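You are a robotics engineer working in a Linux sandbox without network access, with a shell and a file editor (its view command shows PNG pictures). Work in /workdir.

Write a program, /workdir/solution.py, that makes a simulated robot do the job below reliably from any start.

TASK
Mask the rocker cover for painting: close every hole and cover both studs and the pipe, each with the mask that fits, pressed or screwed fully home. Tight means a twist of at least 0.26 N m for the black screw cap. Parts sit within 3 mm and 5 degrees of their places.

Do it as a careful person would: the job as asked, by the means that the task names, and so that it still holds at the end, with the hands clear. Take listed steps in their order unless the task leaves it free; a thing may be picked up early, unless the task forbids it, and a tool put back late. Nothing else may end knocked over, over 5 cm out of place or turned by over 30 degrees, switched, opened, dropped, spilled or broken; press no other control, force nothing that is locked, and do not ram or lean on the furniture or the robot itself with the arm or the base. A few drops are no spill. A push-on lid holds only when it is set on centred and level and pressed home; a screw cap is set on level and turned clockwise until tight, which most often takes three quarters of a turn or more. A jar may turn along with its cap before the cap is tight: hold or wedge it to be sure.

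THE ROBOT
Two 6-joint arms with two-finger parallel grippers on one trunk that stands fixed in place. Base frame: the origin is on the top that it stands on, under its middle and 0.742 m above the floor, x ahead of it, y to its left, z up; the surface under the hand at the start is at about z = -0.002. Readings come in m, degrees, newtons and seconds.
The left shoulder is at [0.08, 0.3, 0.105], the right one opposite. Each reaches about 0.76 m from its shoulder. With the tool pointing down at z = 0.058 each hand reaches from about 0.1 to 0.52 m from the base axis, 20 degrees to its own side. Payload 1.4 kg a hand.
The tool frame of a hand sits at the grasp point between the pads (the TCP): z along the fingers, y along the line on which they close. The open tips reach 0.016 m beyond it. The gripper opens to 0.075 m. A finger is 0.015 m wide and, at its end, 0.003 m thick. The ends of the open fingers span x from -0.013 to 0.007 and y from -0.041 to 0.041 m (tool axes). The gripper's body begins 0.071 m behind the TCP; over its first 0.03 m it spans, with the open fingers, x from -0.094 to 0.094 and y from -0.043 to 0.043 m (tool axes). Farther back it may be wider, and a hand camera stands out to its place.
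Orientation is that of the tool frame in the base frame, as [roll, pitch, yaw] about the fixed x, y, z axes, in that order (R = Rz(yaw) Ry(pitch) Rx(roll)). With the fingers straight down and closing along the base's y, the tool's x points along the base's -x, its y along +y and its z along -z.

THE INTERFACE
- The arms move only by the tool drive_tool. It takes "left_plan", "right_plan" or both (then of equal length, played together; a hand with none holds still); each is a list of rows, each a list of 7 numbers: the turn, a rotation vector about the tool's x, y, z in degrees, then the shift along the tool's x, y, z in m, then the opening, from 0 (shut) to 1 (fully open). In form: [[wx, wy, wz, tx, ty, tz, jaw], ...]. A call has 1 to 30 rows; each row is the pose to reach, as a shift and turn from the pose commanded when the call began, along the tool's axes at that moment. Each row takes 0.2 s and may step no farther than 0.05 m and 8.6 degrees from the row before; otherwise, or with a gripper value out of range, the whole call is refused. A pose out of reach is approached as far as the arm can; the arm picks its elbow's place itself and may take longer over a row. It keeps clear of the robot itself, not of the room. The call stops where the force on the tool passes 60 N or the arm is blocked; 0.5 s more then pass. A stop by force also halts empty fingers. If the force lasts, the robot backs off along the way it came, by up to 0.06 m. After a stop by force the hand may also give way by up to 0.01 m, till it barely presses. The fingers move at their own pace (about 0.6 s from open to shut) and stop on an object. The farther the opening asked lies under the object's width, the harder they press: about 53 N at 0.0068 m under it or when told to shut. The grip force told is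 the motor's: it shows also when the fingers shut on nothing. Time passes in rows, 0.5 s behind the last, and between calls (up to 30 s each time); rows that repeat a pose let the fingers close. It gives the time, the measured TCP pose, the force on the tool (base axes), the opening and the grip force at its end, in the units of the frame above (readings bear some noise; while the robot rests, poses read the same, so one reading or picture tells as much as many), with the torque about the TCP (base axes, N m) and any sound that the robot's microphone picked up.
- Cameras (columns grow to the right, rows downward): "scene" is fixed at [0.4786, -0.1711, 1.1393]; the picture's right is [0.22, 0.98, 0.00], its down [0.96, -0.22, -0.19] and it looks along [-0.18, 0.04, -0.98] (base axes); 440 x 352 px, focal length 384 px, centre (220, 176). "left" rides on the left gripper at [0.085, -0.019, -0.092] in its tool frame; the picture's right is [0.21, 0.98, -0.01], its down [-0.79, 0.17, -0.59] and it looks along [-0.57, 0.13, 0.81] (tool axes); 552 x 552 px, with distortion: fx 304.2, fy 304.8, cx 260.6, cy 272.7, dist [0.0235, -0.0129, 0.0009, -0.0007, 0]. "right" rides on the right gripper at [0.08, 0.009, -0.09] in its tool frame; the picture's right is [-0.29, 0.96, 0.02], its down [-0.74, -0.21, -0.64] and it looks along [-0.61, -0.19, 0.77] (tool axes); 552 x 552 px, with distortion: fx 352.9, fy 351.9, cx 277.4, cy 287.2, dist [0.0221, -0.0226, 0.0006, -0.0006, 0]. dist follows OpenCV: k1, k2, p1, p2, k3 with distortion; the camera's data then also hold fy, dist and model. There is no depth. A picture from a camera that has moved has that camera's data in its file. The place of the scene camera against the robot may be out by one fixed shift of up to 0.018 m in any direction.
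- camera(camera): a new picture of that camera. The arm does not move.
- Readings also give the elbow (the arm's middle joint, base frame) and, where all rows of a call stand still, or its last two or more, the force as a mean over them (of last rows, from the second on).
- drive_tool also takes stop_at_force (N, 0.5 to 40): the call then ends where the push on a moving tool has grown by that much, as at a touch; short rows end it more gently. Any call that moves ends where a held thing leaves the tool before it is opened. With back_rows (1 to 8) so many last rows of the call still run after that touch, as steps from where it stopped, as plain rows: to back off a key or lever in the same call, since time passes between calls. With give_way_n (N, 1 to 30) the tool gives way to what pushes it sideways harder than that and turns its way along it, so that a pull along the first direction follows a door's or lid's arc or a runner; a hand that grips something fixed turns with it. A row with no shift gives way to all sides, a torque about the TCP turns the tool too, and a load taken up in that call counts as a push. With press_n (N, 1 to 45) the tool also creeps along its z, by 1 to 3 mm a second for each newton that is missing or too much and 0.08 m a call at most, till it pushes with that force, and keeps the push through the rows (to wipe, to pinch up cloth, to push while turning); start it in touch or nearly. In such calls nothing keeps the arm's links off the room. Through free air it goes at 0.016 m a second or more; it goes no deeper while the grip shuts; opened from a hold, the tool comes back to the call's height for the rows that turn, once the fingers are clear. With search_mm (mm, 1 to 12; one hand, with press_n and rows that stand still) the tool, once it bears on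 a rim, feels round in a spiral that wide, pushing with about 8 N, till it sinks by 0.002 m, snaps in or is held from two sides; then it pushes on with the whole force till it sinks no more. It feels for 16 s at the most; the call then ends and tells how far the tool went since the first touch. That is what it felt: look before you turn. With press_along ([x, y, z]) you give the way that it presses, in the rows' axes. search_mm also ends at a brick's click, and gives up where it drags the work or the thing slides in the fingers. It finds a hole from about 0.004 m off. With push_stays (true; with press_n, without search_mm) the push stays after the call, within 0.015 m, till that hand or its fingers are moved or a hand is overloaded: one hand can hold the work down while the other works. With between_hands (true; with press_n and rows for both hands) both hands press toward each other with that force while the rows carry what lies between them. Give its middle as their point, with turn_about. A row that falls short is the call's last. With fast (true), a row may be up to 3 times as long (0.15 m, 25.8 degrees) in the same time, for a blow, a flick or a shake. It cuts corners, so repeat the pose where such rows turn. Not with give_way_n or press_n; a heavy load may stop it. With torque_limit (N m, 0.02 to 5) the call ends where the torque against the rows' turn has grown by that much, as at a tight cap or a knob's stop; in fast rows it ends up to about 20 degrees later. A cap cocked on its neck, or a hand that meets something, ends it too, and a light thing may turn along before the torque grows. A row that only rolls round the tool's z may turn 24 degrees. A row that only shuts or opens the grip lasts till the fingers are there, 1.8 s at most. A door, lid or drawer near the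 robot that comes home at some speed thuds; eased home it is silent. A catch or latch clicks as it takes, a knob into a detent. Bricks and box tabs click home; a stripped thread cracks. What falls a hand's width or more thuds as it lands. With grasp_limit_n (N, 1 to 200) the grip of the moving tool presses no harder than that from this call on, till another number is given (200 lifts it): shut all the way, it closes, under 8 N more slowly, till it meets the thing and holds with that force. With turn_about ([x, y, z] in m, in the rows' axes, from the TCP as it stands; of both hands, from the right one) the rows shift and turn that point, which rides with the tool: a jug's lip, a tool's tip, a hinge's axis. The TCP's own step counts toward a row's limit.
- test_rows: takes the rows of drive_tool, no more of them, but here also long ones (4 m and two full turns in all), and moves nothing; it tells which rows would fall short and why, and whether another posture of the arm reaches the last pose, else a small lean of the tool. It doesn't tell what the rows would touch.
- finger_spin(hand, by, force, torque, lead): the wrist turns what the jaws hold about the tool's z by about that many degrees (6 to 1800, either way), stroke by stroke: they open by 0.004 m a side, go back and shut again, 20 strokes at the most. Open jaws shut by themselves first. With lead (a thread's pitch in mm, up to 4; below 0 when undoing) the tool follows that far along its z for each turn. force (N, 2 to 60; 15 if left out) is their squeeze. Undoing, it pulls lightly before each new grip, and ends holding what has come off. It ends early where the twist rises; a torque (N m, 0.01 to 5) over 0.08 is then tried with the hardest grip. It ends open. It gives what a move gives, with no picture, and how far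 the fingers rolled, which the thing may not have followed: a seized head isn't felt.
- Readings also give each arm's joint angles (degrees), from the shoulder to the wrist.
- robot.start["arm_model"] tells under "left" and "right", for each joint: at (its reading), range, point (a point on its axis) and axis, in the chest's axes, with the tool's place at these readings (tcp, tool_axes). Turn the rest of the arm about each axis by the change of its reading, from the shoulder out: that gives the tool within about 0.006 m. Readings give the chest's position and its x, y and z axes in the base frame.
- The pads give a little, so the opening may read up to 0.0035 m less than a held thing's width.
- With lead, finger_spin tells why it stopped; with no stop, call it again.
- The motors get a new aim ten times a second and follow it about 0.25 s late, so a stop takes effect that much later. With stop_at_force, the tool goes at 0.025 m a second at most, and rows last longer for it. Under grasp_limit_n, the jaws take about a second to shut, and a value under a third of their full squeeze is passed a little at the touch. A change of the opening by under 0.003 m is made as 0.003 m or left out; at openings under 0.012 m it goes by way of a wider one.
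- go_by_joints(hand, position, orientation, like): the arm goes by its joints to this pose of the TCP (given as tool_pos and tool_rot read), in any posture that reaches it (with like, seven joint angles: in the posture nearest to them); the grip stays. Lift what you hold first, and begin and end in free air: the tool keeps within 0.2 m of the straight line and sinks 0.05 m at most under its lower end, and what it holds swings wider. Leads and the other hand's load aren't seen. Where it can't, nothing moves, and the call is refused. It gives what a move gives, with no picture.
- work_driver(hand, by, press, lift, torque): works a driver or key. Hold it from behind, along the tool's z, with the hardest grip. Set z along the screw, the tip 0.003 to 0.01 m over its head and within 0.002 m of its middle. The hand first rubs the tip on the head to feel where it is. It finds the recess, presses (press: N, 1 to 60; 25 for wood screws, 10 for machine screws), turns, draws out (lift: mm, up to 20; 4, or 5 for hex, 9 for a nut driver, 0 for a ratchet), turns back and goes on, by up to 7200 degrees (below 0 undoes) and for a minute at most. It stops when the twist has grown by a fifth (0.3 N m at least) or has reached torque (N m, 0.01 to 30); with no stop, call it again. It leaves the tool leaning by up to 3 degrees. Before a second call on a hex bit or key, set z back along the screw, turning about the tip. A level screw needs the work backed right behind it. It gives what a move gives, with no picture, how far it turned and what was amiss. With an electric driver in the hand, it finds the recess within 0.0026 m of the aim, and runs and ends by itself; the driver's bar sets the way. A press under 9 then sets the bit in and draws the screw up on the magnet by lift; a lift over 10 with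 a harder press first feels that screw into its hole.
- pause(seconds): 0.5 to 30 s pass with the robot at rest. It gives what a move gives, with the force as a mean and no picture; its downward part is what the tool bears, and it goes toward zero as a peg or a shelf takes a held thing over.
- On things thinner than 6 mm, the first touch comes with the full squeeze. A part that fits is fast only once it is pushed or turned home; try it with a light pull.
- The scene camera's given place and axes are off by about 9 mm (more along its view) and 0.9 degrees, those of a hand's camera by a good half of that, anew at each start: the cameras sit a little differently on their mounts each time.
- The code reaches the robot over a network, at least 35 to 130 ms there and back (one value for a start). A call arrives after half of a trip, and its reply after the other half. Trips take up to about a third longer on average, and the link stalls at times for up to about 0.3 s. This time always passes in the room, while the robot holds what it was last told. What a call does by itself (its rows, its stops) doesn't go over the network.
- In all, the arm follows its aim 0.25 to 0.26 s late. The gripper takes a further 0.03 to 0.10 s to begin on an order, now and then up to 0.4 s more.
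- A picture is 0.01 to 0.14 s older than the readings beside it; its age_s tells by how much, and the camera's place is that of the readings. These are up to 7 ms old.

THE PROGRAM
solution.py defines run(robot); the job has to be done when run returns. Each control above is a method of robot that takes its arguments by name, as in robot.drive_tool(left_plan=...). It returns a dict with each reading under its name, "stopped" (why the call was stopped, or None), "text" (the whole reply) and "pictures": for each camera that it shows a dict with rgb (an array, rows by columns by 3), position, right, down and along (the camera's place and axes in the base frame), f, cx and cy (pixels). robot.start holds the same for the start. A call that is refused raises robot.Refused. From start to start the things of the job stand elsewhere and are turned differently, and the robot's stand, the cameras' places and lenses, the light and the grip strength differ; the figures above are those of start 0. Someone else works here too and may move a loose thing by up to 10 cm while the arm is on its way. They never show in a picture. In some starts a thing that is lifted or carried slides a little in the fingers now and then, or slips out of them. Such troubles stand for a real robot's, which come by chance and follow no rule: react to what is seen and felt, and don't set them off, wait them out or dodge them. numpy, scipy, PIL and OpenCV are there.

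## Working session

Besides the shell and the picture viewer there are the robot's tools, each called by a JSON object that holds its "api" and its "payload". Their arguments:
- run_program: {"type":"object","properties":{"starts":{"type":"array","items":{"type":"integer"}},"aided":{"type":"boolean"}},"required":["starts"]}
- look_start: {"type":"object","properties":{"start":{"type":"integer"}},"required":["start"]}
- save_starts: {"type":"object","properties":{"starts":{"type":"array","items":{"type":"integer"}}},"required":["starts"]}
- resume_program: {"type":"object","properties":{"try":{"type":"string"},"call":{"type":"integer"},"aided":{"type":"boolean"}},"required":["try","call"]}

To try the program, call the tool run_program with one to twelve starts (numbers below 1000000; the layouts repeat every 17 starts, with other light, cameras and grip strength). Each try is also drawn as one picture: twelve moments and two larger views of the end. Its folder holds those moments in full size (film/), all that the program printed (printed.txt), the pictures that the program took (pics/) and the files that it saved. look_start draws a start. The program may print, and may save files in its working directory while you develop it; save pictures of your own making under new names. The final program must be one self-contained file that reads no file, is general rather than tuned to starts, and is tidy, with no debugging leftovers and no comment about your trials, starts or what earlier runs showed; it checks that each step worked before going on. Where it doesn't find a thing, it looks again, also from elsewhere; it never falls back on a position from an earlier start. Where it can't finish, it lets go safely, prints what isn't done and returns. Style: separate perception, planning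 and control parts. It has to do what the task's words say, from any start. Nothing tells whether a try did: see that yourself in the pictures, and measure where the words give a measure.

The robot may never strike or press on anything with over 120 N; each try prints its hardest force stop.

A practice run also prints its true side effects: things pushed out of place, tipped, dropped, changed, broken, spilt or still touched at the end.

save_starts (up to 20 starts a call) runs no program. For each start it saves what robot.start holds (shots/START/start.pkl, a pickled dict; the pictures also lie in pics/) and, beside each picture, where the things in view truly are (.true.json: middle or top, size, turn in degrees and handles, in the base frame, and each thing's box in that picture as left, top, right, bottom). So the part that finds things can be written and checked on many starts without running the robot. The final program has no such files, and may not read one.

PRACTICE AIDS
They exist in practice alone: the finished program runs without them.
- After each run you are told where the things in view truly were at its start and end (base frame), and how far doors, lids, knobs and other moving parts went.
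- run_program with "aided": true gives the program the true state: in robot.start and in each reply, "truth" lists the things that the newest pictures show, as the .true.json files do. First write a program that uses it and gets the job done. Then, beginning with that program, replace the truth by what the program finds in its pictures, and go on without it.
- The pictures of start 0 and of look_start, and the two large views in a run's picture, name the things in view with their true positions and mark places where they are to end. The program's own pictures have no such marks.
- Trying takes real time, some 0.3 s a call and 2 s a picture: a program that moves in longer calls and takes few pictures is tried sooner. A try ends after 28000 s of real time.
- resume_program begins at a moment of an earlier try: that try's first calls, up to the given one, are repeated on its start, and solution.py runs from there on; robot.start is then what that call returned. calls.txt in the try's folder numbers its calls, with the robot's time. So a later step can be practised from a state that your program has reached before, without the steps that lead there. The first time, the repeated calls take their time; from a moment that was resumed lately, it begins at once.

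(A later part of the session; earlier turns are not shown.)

```bash
cd /workdir && cat src/40_control.py src/50_task.py
```

```text
# ======================================================================================
# Control
# ======================================================================================

class Stopped(Setback):
    """The robot ended a move early."""


class Arm:
    """Drives one arm. It keeps count of the commanded joint angles, since the soft joints
    rest short of them, and learns by how much they do so in each direction."""

    ROW_SHIFT, ROW_TURN, ROWS_PER_CALL = 45 * MM, 8 * DEG, 21
    SETTLING_ROWS = 3

    def __init__(self, robot, readings, hand):
        self.robot, self.readings, self.hand = robot, readings, hand
        self.root = ARM_ROOTS[hand]
        self.model = ArmModel(self.root, inverse(self.read_pose) @ reported_pose(self.picture()))
        self.aim, self.jaw = self.q, self.opening
        self.play = np.outer([-1, 1], [0.35, 1.1, 0.8, 0.6, 0.8, 0.75]) * DEG
        self.correction = np.eye(4)
        self.load = self.held = self.width = None
        self.heard, self.team = "", [self]

    # Readings

    def reading(self, name):
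        return np.array(self.readings[f"{self.hand}_{name}"], float)

    @property
    def read_pose(self):
        rotation = Rotation.from_euler("xyz", self.reading("tool_rot"), degrees=True)
        return to_pose(np.r_[self.reading("tool_pos"), rotation.as_rotvec()])

    @property
    def q(self):
        return solve_joints(inverse(self.root) @ self.read_pose)

    @property
    def opening(self):
        return float(self.reading("opening"))

    @property
    def tool(self):
        """The tool's true pose, as far as it is known."""
        return self.model.tool(self.q, self.aim - self.q) @ self.correction

    def joints(self, tool):
        return self.model.joints(tool @ inverse(self.correction), self.aim - self.q)

    def picture(self):
        return self.robot.camera(camera=self.hand)["pictures"][self.hand]

    # Moves

    def plan(self, aims):
        """Rows for these commanded angles, as drive_tool takes them."""
        twists = to_twist(inverse(forward(self.aim)) @ forward(np.array(aims)))
        rows = np.c_[twists[:, 3:] / DEG, twists[:, :3], np.full(len(aims), min(self.jaw / FULL_OPENING, 1.0))]
        return {f"{self.hand}_plan": rows.tolist()}

    def steps(self, aims, pace):
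        """Commanded angles, one for each row, that lead through these postures."""
        rows = [self.aim]
        for aim in aims:
            if not np.isfinite(aim).all():
                raise Setback("out of reach")
            aim = np.clip(aim, JOINT_LOW, JOINT_HIGH)
            poses = forward(np.linspace(rows[-1], aim, 21))
            twists = to_twist(inverse(poses[:-1]) @ poses[1:]) * 20 / pace
            count = max(norm(twists[:, :3]).max() / self.ROW_SHIFT, norm(twists[:, 3:]).max() / self.ROW_TURN)
            rows += list(np.linspace(rows[-1], aim, int(count) + 2)[1:])
        return rows[1:]

    def can_travel(self, postures):
        """Whether the robot's own guard lets the arm through these postures."""
        rows = self.steps(self.led_through(postures), 1.0)
        rows = rows[::-1][::1 + len(rows) // 30][::-1]
        text = self.robot.test_rows(**self.plan(rows))["text"]
        if "would meet" in text: trace("test", text)  # DEV
        return "would meet" not in text

    def command(self, aims, pace=1.0, rest=SETTLING_ROWS, **options):
        """Send the commanded angles through these postures."""
        rows = self.steps(aims, pace)
        rows += ([self.aim] + rows)[-1:] * rest
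        for batch in np.array_split(rows, 1 + (len(rows) - 1) // self.ROWS_PER_CALL):
            reply = self.note(self.robot.drive_tool(**self.plan(batch), **options))
            self.aim = batch[-1]
            if reply["stopped"] or "out of reach" in reply["text"]:
                trace("stopped", reply["stopped"], [line for line in reply["text"].split("\n") if "reach" in line])  # DEV
                for arm in self.team:
                    arm.regain_aim()
                raise Stopped(reply["stopped"] or "the arm fell short")

    def note(self, reply):
        self.readings.update(reply)
        self.heard += str(reply.get("heard") or "")
        return reply

    def regain_aim(self):
        """After a stop the commanded pose is unknown: command the present one anew."""
        self.aim = self.q
        try:
            self.note(self.robot.go_by_joints(
                hand=self.hand, position=self.reading("tool_pos").tolist(),
                orientation=self.reading("tool_rot").tolist(), like=self.reading("joint angles").tolist()))
        except self.robot.Refused as refusal:
            print(f"The {self.hand} arm keeps its aim: {refusal}")

    def led(self, goal):
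        """Commanded angles that bring the joints to `goal` in spite of their play."""
        change = goal - self.q
        return np.where(np.abs(change) < 0.04 * DEG, self.aim, goal + np.where(change > 0, self.play[1], self.play[0]))

    def led_through(self, postures):
        if len(postures) == 1:
            return [self.led(postures[0])]
        return postures + np.where(postures[-1] > postures[-2], self.play[1], self.play[0])

    def travel(self, postures, pace=1.0):
        """Go through postures in free air and come to rest in the last."""
        before = ([self.q] + list(postures))[-2]
        self.command(self.led_through(postures), pace)
        if np.abs(self.aim - self.q).max() > 4 * DEG:
            trace("lag", (self.aim - self.q) / DEG, self.reading("contact_force"))  # DEV
            self.regain_aim()
            return
        moved = np.outer([-1, 1], self.q - before) > 0.15 * DEG
        self.play = np.where(moved, 0.6 * self.play + 0.4 * np.clip(self.aim - self.q, -2.5 * DEG, 2.5 * DEG), self.play)

    def reach(self, tool, tolerance=np.inf, pace=0.5):
        """Move to a near pose, and again while the tool is farther from it than the tolerance."""
        for _ in range(3):
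            self.travel([self.joints(tool)], pace)
            if norm((self.tool - tool)[:3, 3]) < tolerance:
                break

    def place_of(self, point):
        return apply(self.tool, point[None])[0]

    def trim(self, point, target, axis, tolerance):
        """Bring a point of the tool onto a line by the two light wrist joints."""
        across = np.linalg.svd(axis[None])[2][1:]
        for attempt in range(8):
            miss = across @ (target - self.place_of(point))
            if norm(miss) < tolerance * (1 + attempt / 8):
                return
            change = np.zeros(6)
            change[3:5] = np.linalg.lstsq(across @ jacobian(self.q, point)[:3, 3:5], miss, rcond=0.1)[0]
            lead = np.clip(np.sign(change) * (self.aim - self.q), 0.45 * DEG, 1.2 * DEG)
            aim = self.q + np.clip(0.9 * change, -4 * DEG, 4 * DEG) + np.sign(change) * lead
            self.command([np.where(np.abs(change) > 2.2 * tolerance, aim, self.aim)], rest=1)

    def lower(self, point, level):
        """Move a point of the tool down to a level or until it is held up.

        Only the shoulder turns, so that the other joints stick and the aim sideways is kept."""
        for step in range(5):
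            before, aim = self.q, self.aim.copy()
            angle = (level - self.place_of(point)[2]) / jacobian(before, point)[2, 1]
            if angle < 0.3 * DEG:
                return
            aim[1] = max(aim[1], before[1] + self.play[1, 1]) + np.clip(angle, 0.7 * DEG, (1.1 if step else 1.6) * DEG)
            self.command([aim], 0.15, rest=1)
            if step and self.q[1] - before[1] < 0.45 * DEG:
                return

    def raised(self, tool, height):
        """A pose above this one, as upright as the arm's reach allows."""
        axis = np.cross(unit(tool[:3, 3] - self.model.base()[:3, 3]), UP)
        for lean in np.array([0, 3, 6, 10, 15, 25]) * DEG:
            goal = shift(z=height) @ turned_about(tool, tool[:3, 3], axis * lean)
            if joint_room(self.joints(goal)) > 0.5 * DEG:
                return goal
        return shift(z=height) @ tool

    def rise(self, height):
        self.reach(self.raised(self.tool, height))

    def relax(self):
        """Take the strain out of the joints."""
        self.command([self.q], 0.5, rest=1)

    def set_jaw(self, opening, **options):
        self.jaw = opening
        self.command([], rest=5, **options)

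    def release(self):
        self.load = None
        self.set_jaw(self.width + 2 * FINGER_GAP, grasp_limit_n=200)


class Cell:
    """Both arms and the cameras: moves clear of what is known, and looks that add to it."""

    def __init__(self, robot):
        self.robot, self.random = robot, np.random.default_rng(0)
        readings = dict(robot.start)
        self.arms = [Arm(robot, readings, hand) for hand in HANDS]
        for arm in self.arms:
            arm.team = self.arms
        self.calibration = self.bench = self.scene_pose = None
        self.rough_blocks = [block(shift(0.33), 0.14, 0.48, 0.08), block(shift(0.3), 0.45, 0.85, 0.05)]
        self.greys = {}

    def other(self, arm):
        return self.arms[arm is self.arms[0]]

    # Moving

    def space(self, arm, without=(), alone=False):
        blocks = self.bench.blocks(without) if self.bench else self.rough_blocks + stand_blocks(ARM_ROOTS.values())
        load = np.zeros((0, 4)) if arm.load is None or alone else moved_balls(arm.held, arm.load.balls)
        other = self.other(arm)
        return Space(arm.model, blocks, [] if alone else self.space(other, alone=True).balls(other.q, other.opening), load)

    def go(self, arm, q):
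        """Travel to a posture; the other arm makes way if it must."""
        opening, other = max(arm.jaw, arm.opening), self.other(arm)
        space = self.space(arm)
        if other.load is None and ball_gaps(space.balls(np.linspace(arm.q, q, 12)[3:], opening), space.other).min() < 80 * MM:
            self.park(other)
        self.travel(arm, q)

    def travel(self, arm, q):
        arm.correction = np.eye(4)
        for route in itertools.islice(self.space(arm).routes(arm.q, q, max(arm.jaw, arm.opening), self.random), 8):
            if arm.can_travel(route):
                return arm.travel(route)
        raise Setback("no free way")

    def park(self, arm, outward=20):
        q = np.array([-outward * INWARD[arm.hand], -20, 88, 70, 0, 0]) * DEG
        if np.abs(q - arm.q).max() > 5 * DEG:
            self.travel(arm, q)

    def go_viewing(self, arm, point, distances=(0.16, 0.26), elevations=(38, 65), without=()):
        """Travel to the nearest posture that shows a point."""
        other = self.other(arm)
        space = self.space(arm, without, alone=other.load is None)
        for stretch in (0.0, 0.1, 0.3):
            q = viewpoints(space, point, max(arm.jaw, arm.opening), self.random, np.add(distances, [0, stretch]),
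                           np.minimum(np.add(elevations, [0, 100 * stretch]), 88))
            eyes = (arm.model.tool(q) @ arm.model.mount())[:, :3, 3]
            cost = np.abs(q - arm.q) @ [1, 1, 1, 0.5, 0.5, 0.5] + 10 * norm(eyes - point)
            cost += np.where(self.space(arm, alone=True).clearance(q, arm.jaw) > 15 * MM, 0, np.inf)
            if np.isfinite(cost).any():
                return self.go(arm, q[cost.argmin()])
        raise Setback("no place to look from")

    def get_clear(self, arm):
        """Draw a hand back from whatever it is near, and note if it has lost its load."""
        if arm.load and arm.opening < 0.3 * arm.width:
            arm.load = None
        if arm.load is None and arm.jaw < arm.opening - 2 * MM:
            arm.set_jaw(arm.opening + 2 * FINGER_GAP, grasp_limit_n=200)
        space = self.space(arm)
        if ball_gaps(space.balls(arm.q, arm.opening), space.other) < 15 * MM:
            arm.reach(arm.tool @ shift(z=-25 * MM))
        elif space.clearance(arm.q[None], arm.opening) < 8 * MM:
            arm.rise(APPROACH)

    # Looking

    def hide_arm(self, view, arm, border):
        solids = [apply(arm.tool, solid) for solid in gripper_solids(arm.opening)]
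        if norm(view.eye - (arm.tool @ arm.model.mount())[:3, 3]) > 0.03:
            ball = lathe((550, -850), (1000, 0), (550, 850), count=8)
            solids += [centre[:3] + ball * centre[3] for centre in self.space(arm, alone=True).balls(arm.q, arm.opening)[-15:]]
        view.hide([solid for solid in solids if (apply(inverse(view.pose), solid)[:, 2] > 0.01).all()], border)

    def sight_cover(self, view, rims):
        """Lines of sight to the cover's holes in a view whose pose is only roughly known."""
        for pose, pairing in match_pattern(view, rims, COVER_HOLES * self.calibration.scale, 12 * MM, 0.25):
            misfit = to_twist(inverse(self.calibration.cover) @ pose)
            if np.sum(pairing >= 0) >= 3 and norm(misfit[:2]) < 0.1 and abs(misfit[5]) < 15 * DEG:
                sights = sight_holes(view, rims, self.calibration.holes, pairing, pose_spread(20, 4 if view.eye[2] < 0.6 else 0.9))
                return sights if np.isfinite(sights[:, 0]).sum() >= 4 else None
        return None

    def take_in(self, camera, view, rims):
        grey = self.bench.cover_grey(view)
        if grey is not None:
            self.greys.setdefault(camera, []).append(grey[:2])
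            view.grey[2] = grey[2]
        view.grey[:2] = np.median(self.greys.get(camera, [view.grey[:2]]), 0)
        if all(arm.load is None for arm in self.arms):
            self.bench.note_boards(view, rims)
            self.bench.note_masks(view)
        return view

    def look(self, arm, past_other_hand=False):
        """A picture from a hand. The cover's open holes in it tell where the hand truly is."""
        view, calibration = View(arm.picture()), self.calibration
        view.pose = arm.tool @ arm.model.mount()
        for each in [arm] if past_other_hand else self.arms:
            self.hide_arm(view, each, 3)
        rims, holes = find_rims(view), calibration.holes
        if len(rims):
            centres, suits = rims_on_levels(view, rims, holes)
            misses = np.where(suits, norm(centres - holes[:, :3]), np.inf)
            sights = sight_holes(view, rims, holes, np.where(misses.min(0) < 7 * MM, misses.argmin(0), -1), pose_spread(1.2, 0.25))
            if np.isfinite(sights).any():
                calibration.add_view(arm.hand, arm.q, arm.aim - arm.q, view, sights)
                calibration.fit_arm(arm.hand)
                arm.correction = inverse(arm.model.tool(arm.q, arm.aim - arm.q)) @ view.pose @ inverse(arm.model.mount())
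                view.slack = 0.3 * MM
        return self.take_in(arm.hand, view, rims)

    def look_over_scene(self):
        view = View(self.robot.camera(camera="scene")["pictures"]["scene"])
        if self.scene_pose is None and self.sight_cover(view, find_rims(view)) is not None:
            self.scene_pose = view.pose
        if self.scene_pose is not None:
            view.pose = self.scene_pose
        for arm in self.arms:
            self.hide_arm(view, arm, 3)
        return self.take_in("scene", view, find_rims(view))

    def look_from_above(self, outward):
        for arm in self.arms:
            self.park(arm, outward)
        self.look_over_scene()

    def look_around(self, point):
        arm = min(self.arms, key=lambda arm: abs(norm((point - arm.model.base()[:3, 3])[:2]) - 0.3))
        arm.jaw = FULL_OPENING
        self.go_viewing(arm, point + 0.09 * UP, (0.16, 0.26), (60, 88))
        self.look(arm)

    def look_at_boards(self):
        """The boards stand beyond the cover's ends."""
        for side in (-1, 1):
            point = self.bench.on_cover(340 * side)[:3, 3]
            places = [pose[:3, 3] for pose, _ in self.bench.boards if norm(pose[:3, 3] - point) < 0.25]
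            self.look_around((places + [point])[0])

    def searches(self):
        """Looks, as a method and its argument, that go over the whole bench."""
        spots = np.array(list(itertools.product((0.05, 0.25, 0.47), np.linspace(-0.6, 0.6, 7), [0.0])))
        spots = spots[block_distances(self.bench.stand[2:], spots)[0].min(1) > 0.03]
        spots = spots[np.argsort(norm(spots - self.bench.cover[:3, 3]))]
        for outward in (80, 20, 130):
            yield self.look_from_above, outward
        for spot in spots:
            yield self.look_around, spot

    # Getting to know the place

    def find_cover(self):
        def views():
            for outward in (80, 20, 130):
                for arm in self.arms:
                    self.park(arm, outward)
                yield View(self.robot.camera(camera="scene")["pictures"]["scene"])
            for side, arm in itertools.product((0.1, 0.25, 0.0, 0.18, 0.35), self.arms):
                self.go_viewing(arm, np.array([0.33, -side * INWARD[arm.hand], 0.1]), (0.27, 0.35), (50, 85))
                yield View(arm.picture())

        for view in views():
            for pose, pairing in match_pattern(view, find_rims(view), COVER_HOLES, 9 * MM, 0.2)[:1]:
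                if np.sum(pairing >= 0) >= 5 and pairing[4:8].max() >= 0:
                    return pose
        raise Setback("the rocker cover is not to be seen")

    def calibrate(self):
        """Look at the cover from many postures to learn the arms' errors and the size of the things."""
        cover = self.find_cover()
        self.rough_blocks[0] = block(cover, 0.21, 0.1, 0.08)
        calibration = self.calibration = Calibration({arm.hand: arm.model for arm in self.arms}, cover, 1.0)
        taken = []
        for arm in self.arms:
            arm.jaw, views = FULL_OPENING, []
            middle = cover[:3, 3] + [0, -0.02 * INWARD[arm.hand], 0.09]
            for count in (11, 5, 5, 5):
                if len(calibration.records[arm.hand]) < 9:
                    postures = viewpoints(self.space(arm), middle, arm.jaw, self.random, (0.17, 0.3), (35, 85), 35 * MM)
                    for q in varied_tour(postures, arm.q, count):
                        self.go(arm, q)
                        views.append(View(arm.picture()))
                        sights = self.sight_cover(views[-1], find_rims(views[-1]))
                        if sights is not None:
                            calibration.add_view(arm.hand, arm.q, arm.aim - arm.q, views[-1], sights)
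                            taken.append((arm, arm.q, views[-1]))
            tips = (FINGER_APEX + [0, arm.opening / 2, 0]) * [[1, -1, 1], [1, 1, 1]]
            lines = apply(inverse(arm.model.mount()), np.stack([tips, tips - 0.02 * UP], 1))
            pixels = find_fingertips(views, views[0].to_pixels(lines))
            if pixels is not None:
                calibration.fingertips[arm.hand] = tips, views[0].to_local(pixels)[:, :2]
            self.park(arm, 80)
        calibration.fit_all()
        self.bench = Bench(cover, calibration.scale, [arm.model.base() for arm in self.arms])
        self.look_over_scene()
        for arm, q, view in taken:
            view.pose = arm.model.tool(q) @ arm.model.mount()
            view.hide([apply(arm.model.tool(q), solid) for solid in gripper_solids(arm.opening)], 6)
            self.hide_arm(view, self.other(arm), 3)
            self.take_in(arm.hand, view, find_rims(view))
```

```bash
cd /workdir && cat src/55_job.py
```

```text
class Handler:
    """Picks masks up, passes them from hand to hand and sets them down."""

    CAP_GRIP = 8.0

    def __init__(self, cell, planner):
        self.cell, self.bench, self.planner = cell, cell.bench, planner

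    def examine(self, arm, mask):
        """Fit the mask's pose to a new picture and to the last one of it; returns the overlap."""
        overlap = self.bench.refit(mask, self.cell.look(arm))
        if overlap < 0.45:
            mask.oddness += 2
            raise Setback("there is no such mask where it seemed to be")
        if not self.bench.open_seats(mask.kind):
            raise Setback("it is not needed")
        return overlap

    def measure_held(self, arm, spread=GRIPPED):
        """Find anew how the mask sits in the fingers."""
        if arm.opening < 0.3 * arm.width:
            raise Setback("it has slipped out of the fingers")
        view = self.cell.look(arm)
        view.slack = 0.05 * MM
        arm.held = fit_held(arm.load, view, arm.tool, arm.held, arm.opening, spread)[0]

    def close_on(self, arm, kind, pose, grasp):
        """From in front of a mask, move the fingers round it and grip."""
        tool = pose @ grasp.pose
        pad = apply(tool, PAD_MIDDLE[None])[0]
        arm.jaw = grasp.opening
        arm.reach(tool @ shift(z=-18 * MM))
        arm.trim(PAD_MIDDLE, pad, tool[:3, 2], 2 * MM)
        arm.reach(tool, 2 * MM)
        arm.trim(PAD_MIDDLE, pad, tool[:3, 2], 1 * MM)
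        held = inverse(arm.tool) @ pose
        miss = apply(inverse(arm.tool), pad[None])[0] - PAD_MIDDLE
        arm.set_jaw(0.0, grasp_limit_n=200 if kind.plug else self.CAP_GRIP)
        trace("grip", miss / MM, grasp.width / MM, arm.opening / MM, arm.reading("gripper_force"))  # DEV
        if not (max(grasp.width - 5 * MM, 3.5 * MM) if kind.plug else 0.4 * grasp.width) < arm.opening < grasp.width + 2 * MM:
            arm.set_jaw(max(grasp.opening, arm.opening + FINGER_GAP), grasp_limit_n=200)
            arm.reach(tool @ shift(z=-APPROACH))
            raise Setback("the fingers did not close on it as planned")
        arm.load, arm.held, arm.width = kind, shift(y=-miss[1]) @ held, grasp.width

    def pick(self, mask):
        cell = self.cell
        arm = min(cell.arms, key=lambda arm: abs(norm((mask.point - arm.model.base()[:3, 3])[:2]) - 0.25))
        arm.jaw, mask.patches = FULL_OPENING, []
        cell.go_viewing(arm, mask.point, without=(mask,))
        self.examine(arm, mask)
        for _ in range(4):
            planned = mask.pose
            cost, arm, grasp = self.planner.pick(mask.kind, planned, (mask,))
            if arm is None:
                raise Setback("no way to grip it")
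            trace("plan", arm.hand, cost, grasp.from_top, grasp.pitch / DEG, (arm.model.joints(planned @ grasp.pose) / DEG).astype(int))  # DEV
            arm.jaw = max(grasp.opening, 55 * MM)
            cell.go(arm, arm.model.joints(planned @ grasp.pose @ shift(z=-APPROACH)))
            overlap = self.examine(arm, mask)
            pose = nearest_alike(mask.kind, mask.pose, planned)
            change = to_twist(inverse(planned @ grasp.pose) @ pose @ grasp.pose)
            in_reach = joint_room(arm.joints(pose @ grasp.pose @ shift(z=np.array([0, -18 * MM])))).min() > 0.5 * DEG
            if overlap > 0.7 and norm(change[:3]) < 8 * MM and norm(change[3:]) < 8 * DEG and in_reach:
                self.close_on(arm, mask.kind, pose, grasp)
                self.bench.masks.remove(mask)
                arm.rise(45 * MM)
                return
        raise Setback("its pose stays unclear")

    def hand_over(self, giver, grasps):
        """Pass the held mask to the other hand, which takes it by one of these grasps."""
        cell, kind = self.cell, giver.load
        taker = cell.other(giver)
        pose, grasp = handover(cell.space(giver, alone=True), cell.space(taker, alone=True), giver.held, giver.opening, grasps, cell.random)
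        cell.go(giver, giver.model.joints(pose @ inverse(giver.held)))
        taker.jaw = 60 * MM
        cell.go(taker, taker.model.joints(pose @ grasp.pose @ shift(z=-APPROACH)))
        trace("handover", pose[:3, 3] / MM, (giver.q / DEG).astype(int), (taker.q / DEG).astype(int), grasp.pitch / DEG)  # DEV
        self.measure_held(giver)
        expected = giver.tool @ giver.held
        view = cell.look(taker, past_other_hand=True)
        view.slack = 0.05 * MM
        patch = Patch(view, kind, apply(expected, kind.middle[None])[0], 6 * MM)
        seen, overlap = fit_pose(kind.solids, [patch], expected, near_to(expected, expected @ shift(*kind.middle), pose_spread(2, 1.5)))
        trace("offered", kind, kind.solids, seen, overlap, [patch], (seen - expected)[:3, 3] / MM)  # DEV
        if overlap < 0.4 or angle_between(seen[:3, 2], pose[:3, 2]) > 15 * DEG:
            raise Setback("it is not offered as planned")
        self.close_on(taker, kind, nearest_alike(kind, seen, pose), grasp)
        giver.release()
        giver.reach(giver.tool @ shift(z=-APPROACH))
        taker.reach(taker.tool @ shift(z=-20 * MM))

    def set_down(self, arm):
        tool, kind = self.planner.resting_place(arm), arm.load
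        self.cell.go(arm, arm.model.joints(shift(z=APPROACH) @ tool))
        arm.reach(shift(z=6 * MM) @ tool)
        arm.lower(np.zeros(3), tool[2, 3] - 5 * MM)
        self.bench.masks.append(Mask(kind, apply(arm.tool @ arm.held, kind.middle[None])[0], 0.0, 8 * MM, 0.0))
        trace("set down", kind.name, self.bench.masks[-1].point / MM)  # DEV
        arm.relax()
        arm.release()
        arm.rise(APPROACH)


class Fitter:
    """Puts held masks into their seats and makes them fast."""

    # Where to try for the seat, along and across the tool's x; the camera tells the first less well.
    SEARCH = MM * np.array([(0, 0), (0, 0), (1, 0), (-1, 0), (0, 1), (0, -1), (2, 0), (-2, 0),
                            (1.2, 1), (-1.2, -1), (1.2, -1), (-1.2, 1), (3, 0), (-3, 0)])
    TIGHT_TORQUE = 0.55
    SCREW_STEP = 5 * DEG

    def __init__(self, cell, planner, handler):
        self.cell, self.planner, self.handler = cell, planner, handler

    def bring_over(self, arm):
        """Carry the mask over a seat, and again if it has slipped on the way."""
        for _ in range(3):
            seat, home = self.planner.seat(arm)
            if home is None:
                break
            before = arm.held
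            self.cell.go(arm, arm.model.joints(shift(z=seat.kind.depth + HOVER) @ home @ inverse(arm.held)))
            self.handler.measure_held(arm)
            if angle_between(before[:3, 2], arm.held[:3, 2]) < 4 * DEG:
                return seat, home
        raise Setback("it can't be brought over a seat")

    def try_entry(self, arm, seat, home, nudge):
        """Set the mask's end down on its seat; returns how far it sinks in."""
        kind = seat.kind
        tip, tool = apply(arm.held, kind.tip[None])[0], home @ inverse(arm.held)
        target = apply(seat.mouth, kind.tip[None])[0] + nudge @ unit(tool[:3, :2].T * [1, 1, 0])
        arm.reach(shift(z=kind.depth + 6 * MM) @ tool)
        arm.trim(tip, target, jacobian(arm.q, tip)[:3, 1], 0.5 * MM)
        arm.lower(tip, target[2] - 11 * MM)
        self.handler.measure_held(arm, PUSHED)
        trace("entry", seat, arm, nudge / MM)  # DEV
        return self.depth_in(arm, seat)

    @staticmethod
    def depth_in(arm, seat):
        return seat.point[2] - apply(arm.tool @ arm.held, seat.kind.tip[None])[0, 2]

    def insert(self, arm):
        """Feel the held mask into a seat, press it as far as the grip allows and let go."""
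        seat, home = self.bring_over(arm)
        kind, has_touched = seat.kind, False
        seat.spin += to_twist(inverse(seat.home) @ home)[5]
        seat.failures += 1
        arm.heard = ""
        for nudge in np.r_[[(0, 4 * MM)], self.SEARCH] if kind.is_screwed else self.SEARCH:
            depth = self.try_entry(arm, seat, home, nudge)
            if depth > (2.5 if has_touched else 3.5 if kind.plug and not kind.is_screwed else 6.5) * MM:
                if self.push_in(arm, seat, home):
                    break
            else:
                self.settle_depth(arm, depth)
                has_touched = True
            arm.rise(max(depth, 0) + 4 * MM)
        else:
            raise Setback("it does not find its seat")
        seat.is_taken, seat.is_fast, seat.failures = True, "snap" in arm.heard, 0
        arm.relax()
        arm.release()
        arm.rise(APPROACH)
        self.inspect(arm, seat)

    @staticmethod
    def settle_depth(arm, depth):
        """The mask rests on the rim: that tells how far from the camera it is."""
        sight = (arm.tool @ arm.held @ shift(*arm.load.middle) - arm.tool @ arm.model.mount())[:3, 3]
        arm.held = shift(*(sight * (depth - 0.5 * MM) / min(sight[2], -0.5 * norm(sight))) @ arm.tool[:3, :3]) @ arm.held

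    def push_in(self, arm, seat, home):
        """Push a mask on that seems to have entered; returns whether it has."""
        kind = seat.kind
        if kind.is_screwed:
            return True
        self.press(arm, home @ inverse(arm.held), apply(arm.held, kind.tip[None])[0], PRESS_FORCE if kind.plug else 4.0)
        if "snap" in arm.heard:
            return True
        self.handler.measure_held(arm, PUSHED)
        return self.depth_in(arm, seat) > (0.65 if kind.plug else 0.35) * kind.depth

    @staticmethod
    def press(arm, tool, point, most, wiggles=True):
        """Press down ever harder, with a wiggle that frees caught edges, until the mask snaps home."""
        rosette = circle(1, 5)[[0, 2, 4, 1, 3]]
        for force in [*np.arange(6, most, 7), most, most]:
            if "snap" in arm.heard:
                break
            q = arm.joints(shift(z=arm.tool[2, 3] - tool[2, 3]) @ tool)
            size = min(force / 6, 1) * (wiggles and force < 30)
            wiggle = [press_aim(q, point, force, size * (3 + 0.25 * force) * way, 0.7 * size * way[0]) for way in rosette]
            arm.command(wiggle * bool(size) + [press_aim(q, point, force)], 0.4, rest=2)
            trace("press", force, (arm.tool - tool)[2, 3] / MM, arm.reading("contact_force")[2], arm.heard)  # DEV
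        arm.command([arm.joints(shift(z=arm.tool[2, 3] - tool[2, 3]) @ tool)], 0.6)

    def inspect(self, arm, seat):
        """Look whether a mask sits in its seat, and whether it is down."""
        view = self.cell.look(arm)
        height, overlap = fit_seated(seat.kind, view, seat.home)
        if overlap < 0.55:
            seat.is_taken = seat.is_fast = False
            self.cell.bench.note_masks(view)
            raise Setback("it is not in its seat")
        seat.is_fast &= height < (4 if seat.kind.is_screwed else 2.5) * MM
        return height

    def make_fast(self, seat):
        seat.failures += 1
        arm = self.screw(seat) if seat.kind.is_screwed else self.press_from_above(seat)
        arm.jaw = 50 * MM
        arm.rise(APPROACH)
        self.inspect(arm, seat)

    def press_from_above(self, seat):
        cell = self.cell
        _, tool, touch, arm = min(((*pressing(cell.space(arm, (seat,), alone=True), seat, arm.q), arm) for arm in cell.arms),
                                  key=lambda option: option[0])
        if tool is None:
            raise Setback("no way to press it")
        arm.jaw, arm.heard = 0.0, ""
        cell.go(arm, arm.model.joints(shift(z=seat.kind.depth + HOVER) @ tool))
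        height, top = self.inspect(arm, seat), apply(tool, touch[None])[0]
        arm.reach(shift(z=height + 6 * MM) @ tool)
        arm.trim(touch, top + height * UP, jacobian(arm.q, touch)[:3, 1], 0.8 * MM)
        arm.lower(touch, top[2] - 4 * MM)
        self.press(arm, shift(*(arm.place_of(touch) - top)[:2]) @ tool, touch, PRESS_FORCE, wiggles=False)
        seat.is_fast = "snap" in arm.heard or (seat.failures > 1 and abs(arm.place_of(touch)[2] - top[2]) < 4 * MM)
        arm.rise(8 * MM)
        return arm

    def screw(self, seat):
        """Turn the cap clockwise, stroke by stroke, until the twist has grown well beyond tight."""
        cell, free_torques, turned = self.cell, [], 0.0
        arm = max(cell.arms, key=lambda arm: screwing(cell.space(arm, (seat,), alone=True), seat)[2])
        arm.width = seat.kind.holds[0].widths[0][1]
        while not seat.is_fast:
            tool, stroke, _ = screwing(cell.space(arm, (seat,), alone=True), seat)
            if stroke == 0 or turned > 6 * np.pi:
                raise Setback("it can't be turned tight")
            arm.jaw = arm.width + 3 * FINGER_GAP
            cell.go(arm, arm.model.joints(arm.raised(tool, 30 * MM)))
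            tool = shift(z=np.clip(self.inspect(arm, seat), 0, 7 * MM) + 1 * MM) @ tool
            self.grip_bar(arm, tool)
            axis = apply(inverse(tool), seat.point[None])[0]
            for angle in np.arange(self.SCREW_STEP, stroke + 1e-6, self.SCREW_STEP):
                q = arm.joints(turned_about(shift(z=arm.tool[2, 3] - tool[2, 3]) @ tool, seat.point, -angle * UP))
                arm.command([press_aim(q, axis, 6.0)], rest=0)
                torque = arm.reading("wrist_torque")[2]
                trace("screw", angle / DEG, torque, arm.opening / MM, arm.heard)  # DEV
                free_torques.append(min(torque, 0.3))
                if torque > max(np.median(free_torques), 0) + self.TIGHT_TORQUE:
                    seat.is_fast = True
                    break
            arm.relax()
            change = (to_twist(arm.tool @ inverse(tool))[5] + angle + np.pi) % (2 * np.pi) - np.pi - angle
            seat.spin, turned = seat.spin + change, turned + angle
            arm.release()
            arm.rise(22 * MM)
        return arm

    @staticmethod
    def grip_bar(arm, tool):
        for lift in (0.0, 3 * MM):
            arm.reach(shift(z=lift) @ tool, 2.5 * MM)
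            arm.trim(PAD_MIDDLE, apply(tool, PAD_MIDDLE[None])[0], UP, 1.5 * MM)
            arm.set_jaw(0.0, grasp_limit_n=200)
            if abs(arm.opening - arm.width) < 4 * MM:
                return
            arm.release()
        raise Setback("the fingers did not close on its bar")


# ======================================================================================
# The job
# ======================================================================================

class Job:
    """Takes the masks one by one, and gets over setbacks by looking again and planning anew."""

    def __init__(self, cell):
        self.cell, self.bench = cell, cell.bench
        self.planner = Planner(cell)
        self.handler = Handler(cell, self.planner)
        self.fitter = Fitter(cell, self.planner, self.handler)

    def attempt(self, name, step, *arguments):
        """Run a step; after a setback, bring the hands into free air."""
        try:
            step(*arguments)
            return True
        except (Setback, self.cell.robot.Refused) as setback:
            print(f"{name}: {setback}")
            trace("SETBACK", name, setback)  # DEV
        for arm in self.cell.arms:
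            try:
                self.cell.get_clear(arm)
            except (Setback, self.cell.robot.Refused) as setback:
                print(f"{arm.hand} arm: {setback}")
        return False

    def advance(self, arm):
        """Take the held mask one step on its way."""
        self.handler.measure_held(arm)
        kind, other = arm.load, self.cell.other(arm)
        from_top, pitch = grip_of(kind, arm.held)
        if from_top and abs(pitch) < SIDEWAYS:
            if self.planner.seat(arm)[1] is not None:
                return self.fitter.insert(arm)
        elif len(self.planner.taking_grasps(arm if from_top else other, kind).cost):
            return self.handler.hand_over(arm, self.planner.taking_grasps(other, kind, not from_top))
        return self.handler.set_down(arm)

    def deliver(self):
        """Empty the hands: into a seat if it can be done, and else onto the bench."""
        for step in [self.advance] * 5 + [self.handler.set_down] * 3 + [Arm.release]:
            for arm in [arm for arm in self.cell.arms if arm.load][:1]:
                self.attempt(arm.load.name, step, arm)

    def secure(self, tries):
        for seat in self.bench.seats:
            while seat.is_taken and not seat.is_fast and seat.failures < tries:
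                self.attempt(seat.kind.name, self.fitter.make_fast, seat)

    def next_mask(self, patience):
        colours = {seat.kind.colour for seat in self.bench.seats if not seat.is_taken}
        masks = [mask for mask in self.bench.masks if mask.kind.colour in colours and mask.oddness + 0.5 * mask.failures < patience]
        return min(masks, key=lambda mask: (self.bench.kinds.index(mask.kind), mask.oddness + mask.failures), default=None)

    def fill_seats(self):
        """Fit masks until all seats are taken; the longer the search, the less likely ones are tried."""
        searches, patience = self.cell.searches(), LIKELY
        for _ in range(150):
            taken = sum(seat.is_taken for seat in self.bench.seats)
            if taken == len(self.bench.seats):
                return
            mask = self.next_mask(patience)
            if mask is None:
                search = next(searches, None)
                if search is None:
                    return
                self.attempt("search", *search)
                patience += 0.15
                continue
            mask.failures += 1
            trace("next", mask.kind.name, mask.point / MM, mask.oddness, mask.failures)  # DEV
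            self.attempt(mask.kind.name, self.handler.pick, mask)
            self.deliver()
            self.secure(2)
            if sum(seat.is_taken for seat in self.bench.seats) > taken:
                searches, patience = self.cell.searches(), LIKELY

    def check(self, seat):
        arm = min(self.cell.arms, key=lambda arm: norm(arm.model.base()[:3, 3] - seat.point))
        arm.jaw = FULL_OPENING
        self.cell.go_viewing(arm, seat.head, without=(seat,))
        self.fitter.inspect(arm, seat)

    def work(self):
        for _ in range(3):
            self.fill_seats()
            self.secure(5)
            if all(seat.is_fast for seat in self.bench.seats):
                break

    def report(self):
        for seat in self.bench.seats:
            if not seat.is_fast:
                state = "is not fully home" if seat.is_taken else "is not fitted"
                print(f"Not done: the {seat.kind.name} at x = {seat.point[0]:.2f}, y = {seat.point[1]:.2f} {state}.")
        if all(seat.is_fast for seat in self.bench.seats):
            print("All masks are home.")


def run(robot):
    cell = Cell(robot)
    try:
        cell.calibrate()
    except (Setback, robot.Refused) as setback:
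        print(f"Not done: no mask is fitted, since {setback}.")
        return
    job = Job(cell)
    job.attempt("boards", cell.look_at_boards)
    job.work()
    for arm in cell.arms:
        job.attempt("parking", cell.park, arm, 80)
    job.report()
```

{"api": "run_program", "payload": {"starts": [6], "aided": true}}

```text
start 6: the program ran to its end; ended at 2868 s after 2007 calls; force stops 0; side effects: none; picture: runs/019_start6/film.png
truly, at the start (base frame, m): blue bung middle [0.099, -0.139, 0.012], turned -95.0 degrees; blue bung middle [0.122, -0.22, 0.012], turned -128.0 degrees; blue bung middle [0.147, 0.176, 0.012], turned -73.0 degrees; blue bung middle [0.472, 0.263, 0.012], turned -87.0 degrees; yellow bung middle [0.366, -0.431, 0.003], turned -135.0 degrees; yellow bung middle [0.292, 0.467, 0.003], turned 117.0 degrees; yellow bung middle [0.209, -0.351, 0.003], turned -166.0 degrees; yellow bung middle [0.341, 0.255, 0.003], turned -11.0 degrees; green stud cap middle [0.324, -0.285, 0.027], turned -61.0 degrees; green stud cap middle [0.333, 0.374, 0.027], turned 145.0 degrees; red pipe cap middle [0.364, 0.401, 0.03], turned -25.0 degrees; black screw cap middle [0.45, -0.406, 0.01], turned 119.0 degrees; orange sensor mask middle [0.523, 0.175, 0.009], turned -129.0 degrees; mask board middle [0.329, 0.347, 0.006], turned 92.0 degrees; mask board middle [0.325, -0.348, 0.006], turned 95.0 degrees; rocker cover middle [0.32, -0.012, 0.036], turned 90.0 degrees
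truly, at the end (base frame, m): blue bung middle [0.318, -0.13, 0.051], turned -131.0 degrees; blue bung middle [0.319, 0.028, 0.052], turned 172.0 degrees; blue bung middle [0.318, -0.049, 0.056], turned -147.0 degrees; blue bung middle [0.319, 0.107, 0.052], turned -130.0 degrees; yellow bung middle [0.292, 0.467, 0.003], turned 117.0 degrees; yellow bung middle [0.341, 0.255, 0.003], turned -11.0 degrees; red pipe cap middle [0.28, 0.137, 0.062], turned 28.0 degrees; black screw cap middle [0.28, -0.09, 0.064], turned -110.0 degrees; orange sensor mask middle [0.28, 0.068, 0.05], turned 91.0 degrees; mask board middle [0.329, 0.347, 0.006], turned 92.0 degrees; mask board middle [0.325, -0.348, 0.006], turned 95.0 degrees
blue bung: stopped in row 5 (left hand): the held thing left the tool; the commanded pose is now the measured one
blue bung: no free way
blue bung: no free way
red pipe cap: it can't be brought over a seat
red pipe cap: it has slipped out of the fingers
blue bung: the arm fell short
blue bung: it does not find its seat
red pipe cap: no way to grip it
red pipe cap: no way to grip it
yellow bung: no way to grip it
yellow bung: no way to grip it
yellow bung: no way to grip it
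yellow bung: no way to grip it
yellow bung: no way to grip it
yellow bung: no way to grip it
blue bung: no free way
yellow bung: no way to grip it
red pipe cap: no way to grip it
yellow bung: no way to grip it
yellow bung: no way to grip it
yellow bung: no way to grip it
yellow bung: no way to grip it
blue bung: no free way
red pipe cap: no way to grip it
yellow bung: no way to grip it
yellow bung: no way to grip it
yellow bung: no way to grip it
red pipe cap: no way to grip it
yellow bung: no way to grip it
yellow bung: no way to grip it
red pipe cap: it does not find its seat
yellow bung: no way to grip it
yellow bung: no way to grip it
yellow bung: no way to grip it
yellow bung: no way to grip it
yellow bung: no way to grip it
yellow bung: no way to grip it
yellow bung: no way to grip it
yellow bung: no way to grip it
yellow bung: no way to grip it
yellow bung: no way to grip it
yellow bung: no way to grip it
yellow bung: no way to grip it
yellow bung: no way to grip it
yellow bung: no way to grip it
yellow bung: no way to grip it
yellow bung: no way to grip it
yellow bung: no way to grip it
yellow bung: no way to grip it
yellow bung: no way to grip it
yellow bung: no way to grip it
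yellow bung: no way to grip it
search: no place to look from
Not done: the yellow bung at x = 0.40, y = -0.16 is not fitted.
Not done: the yellow bung at x = 0.24, y = -0.16 is not fitted.
```

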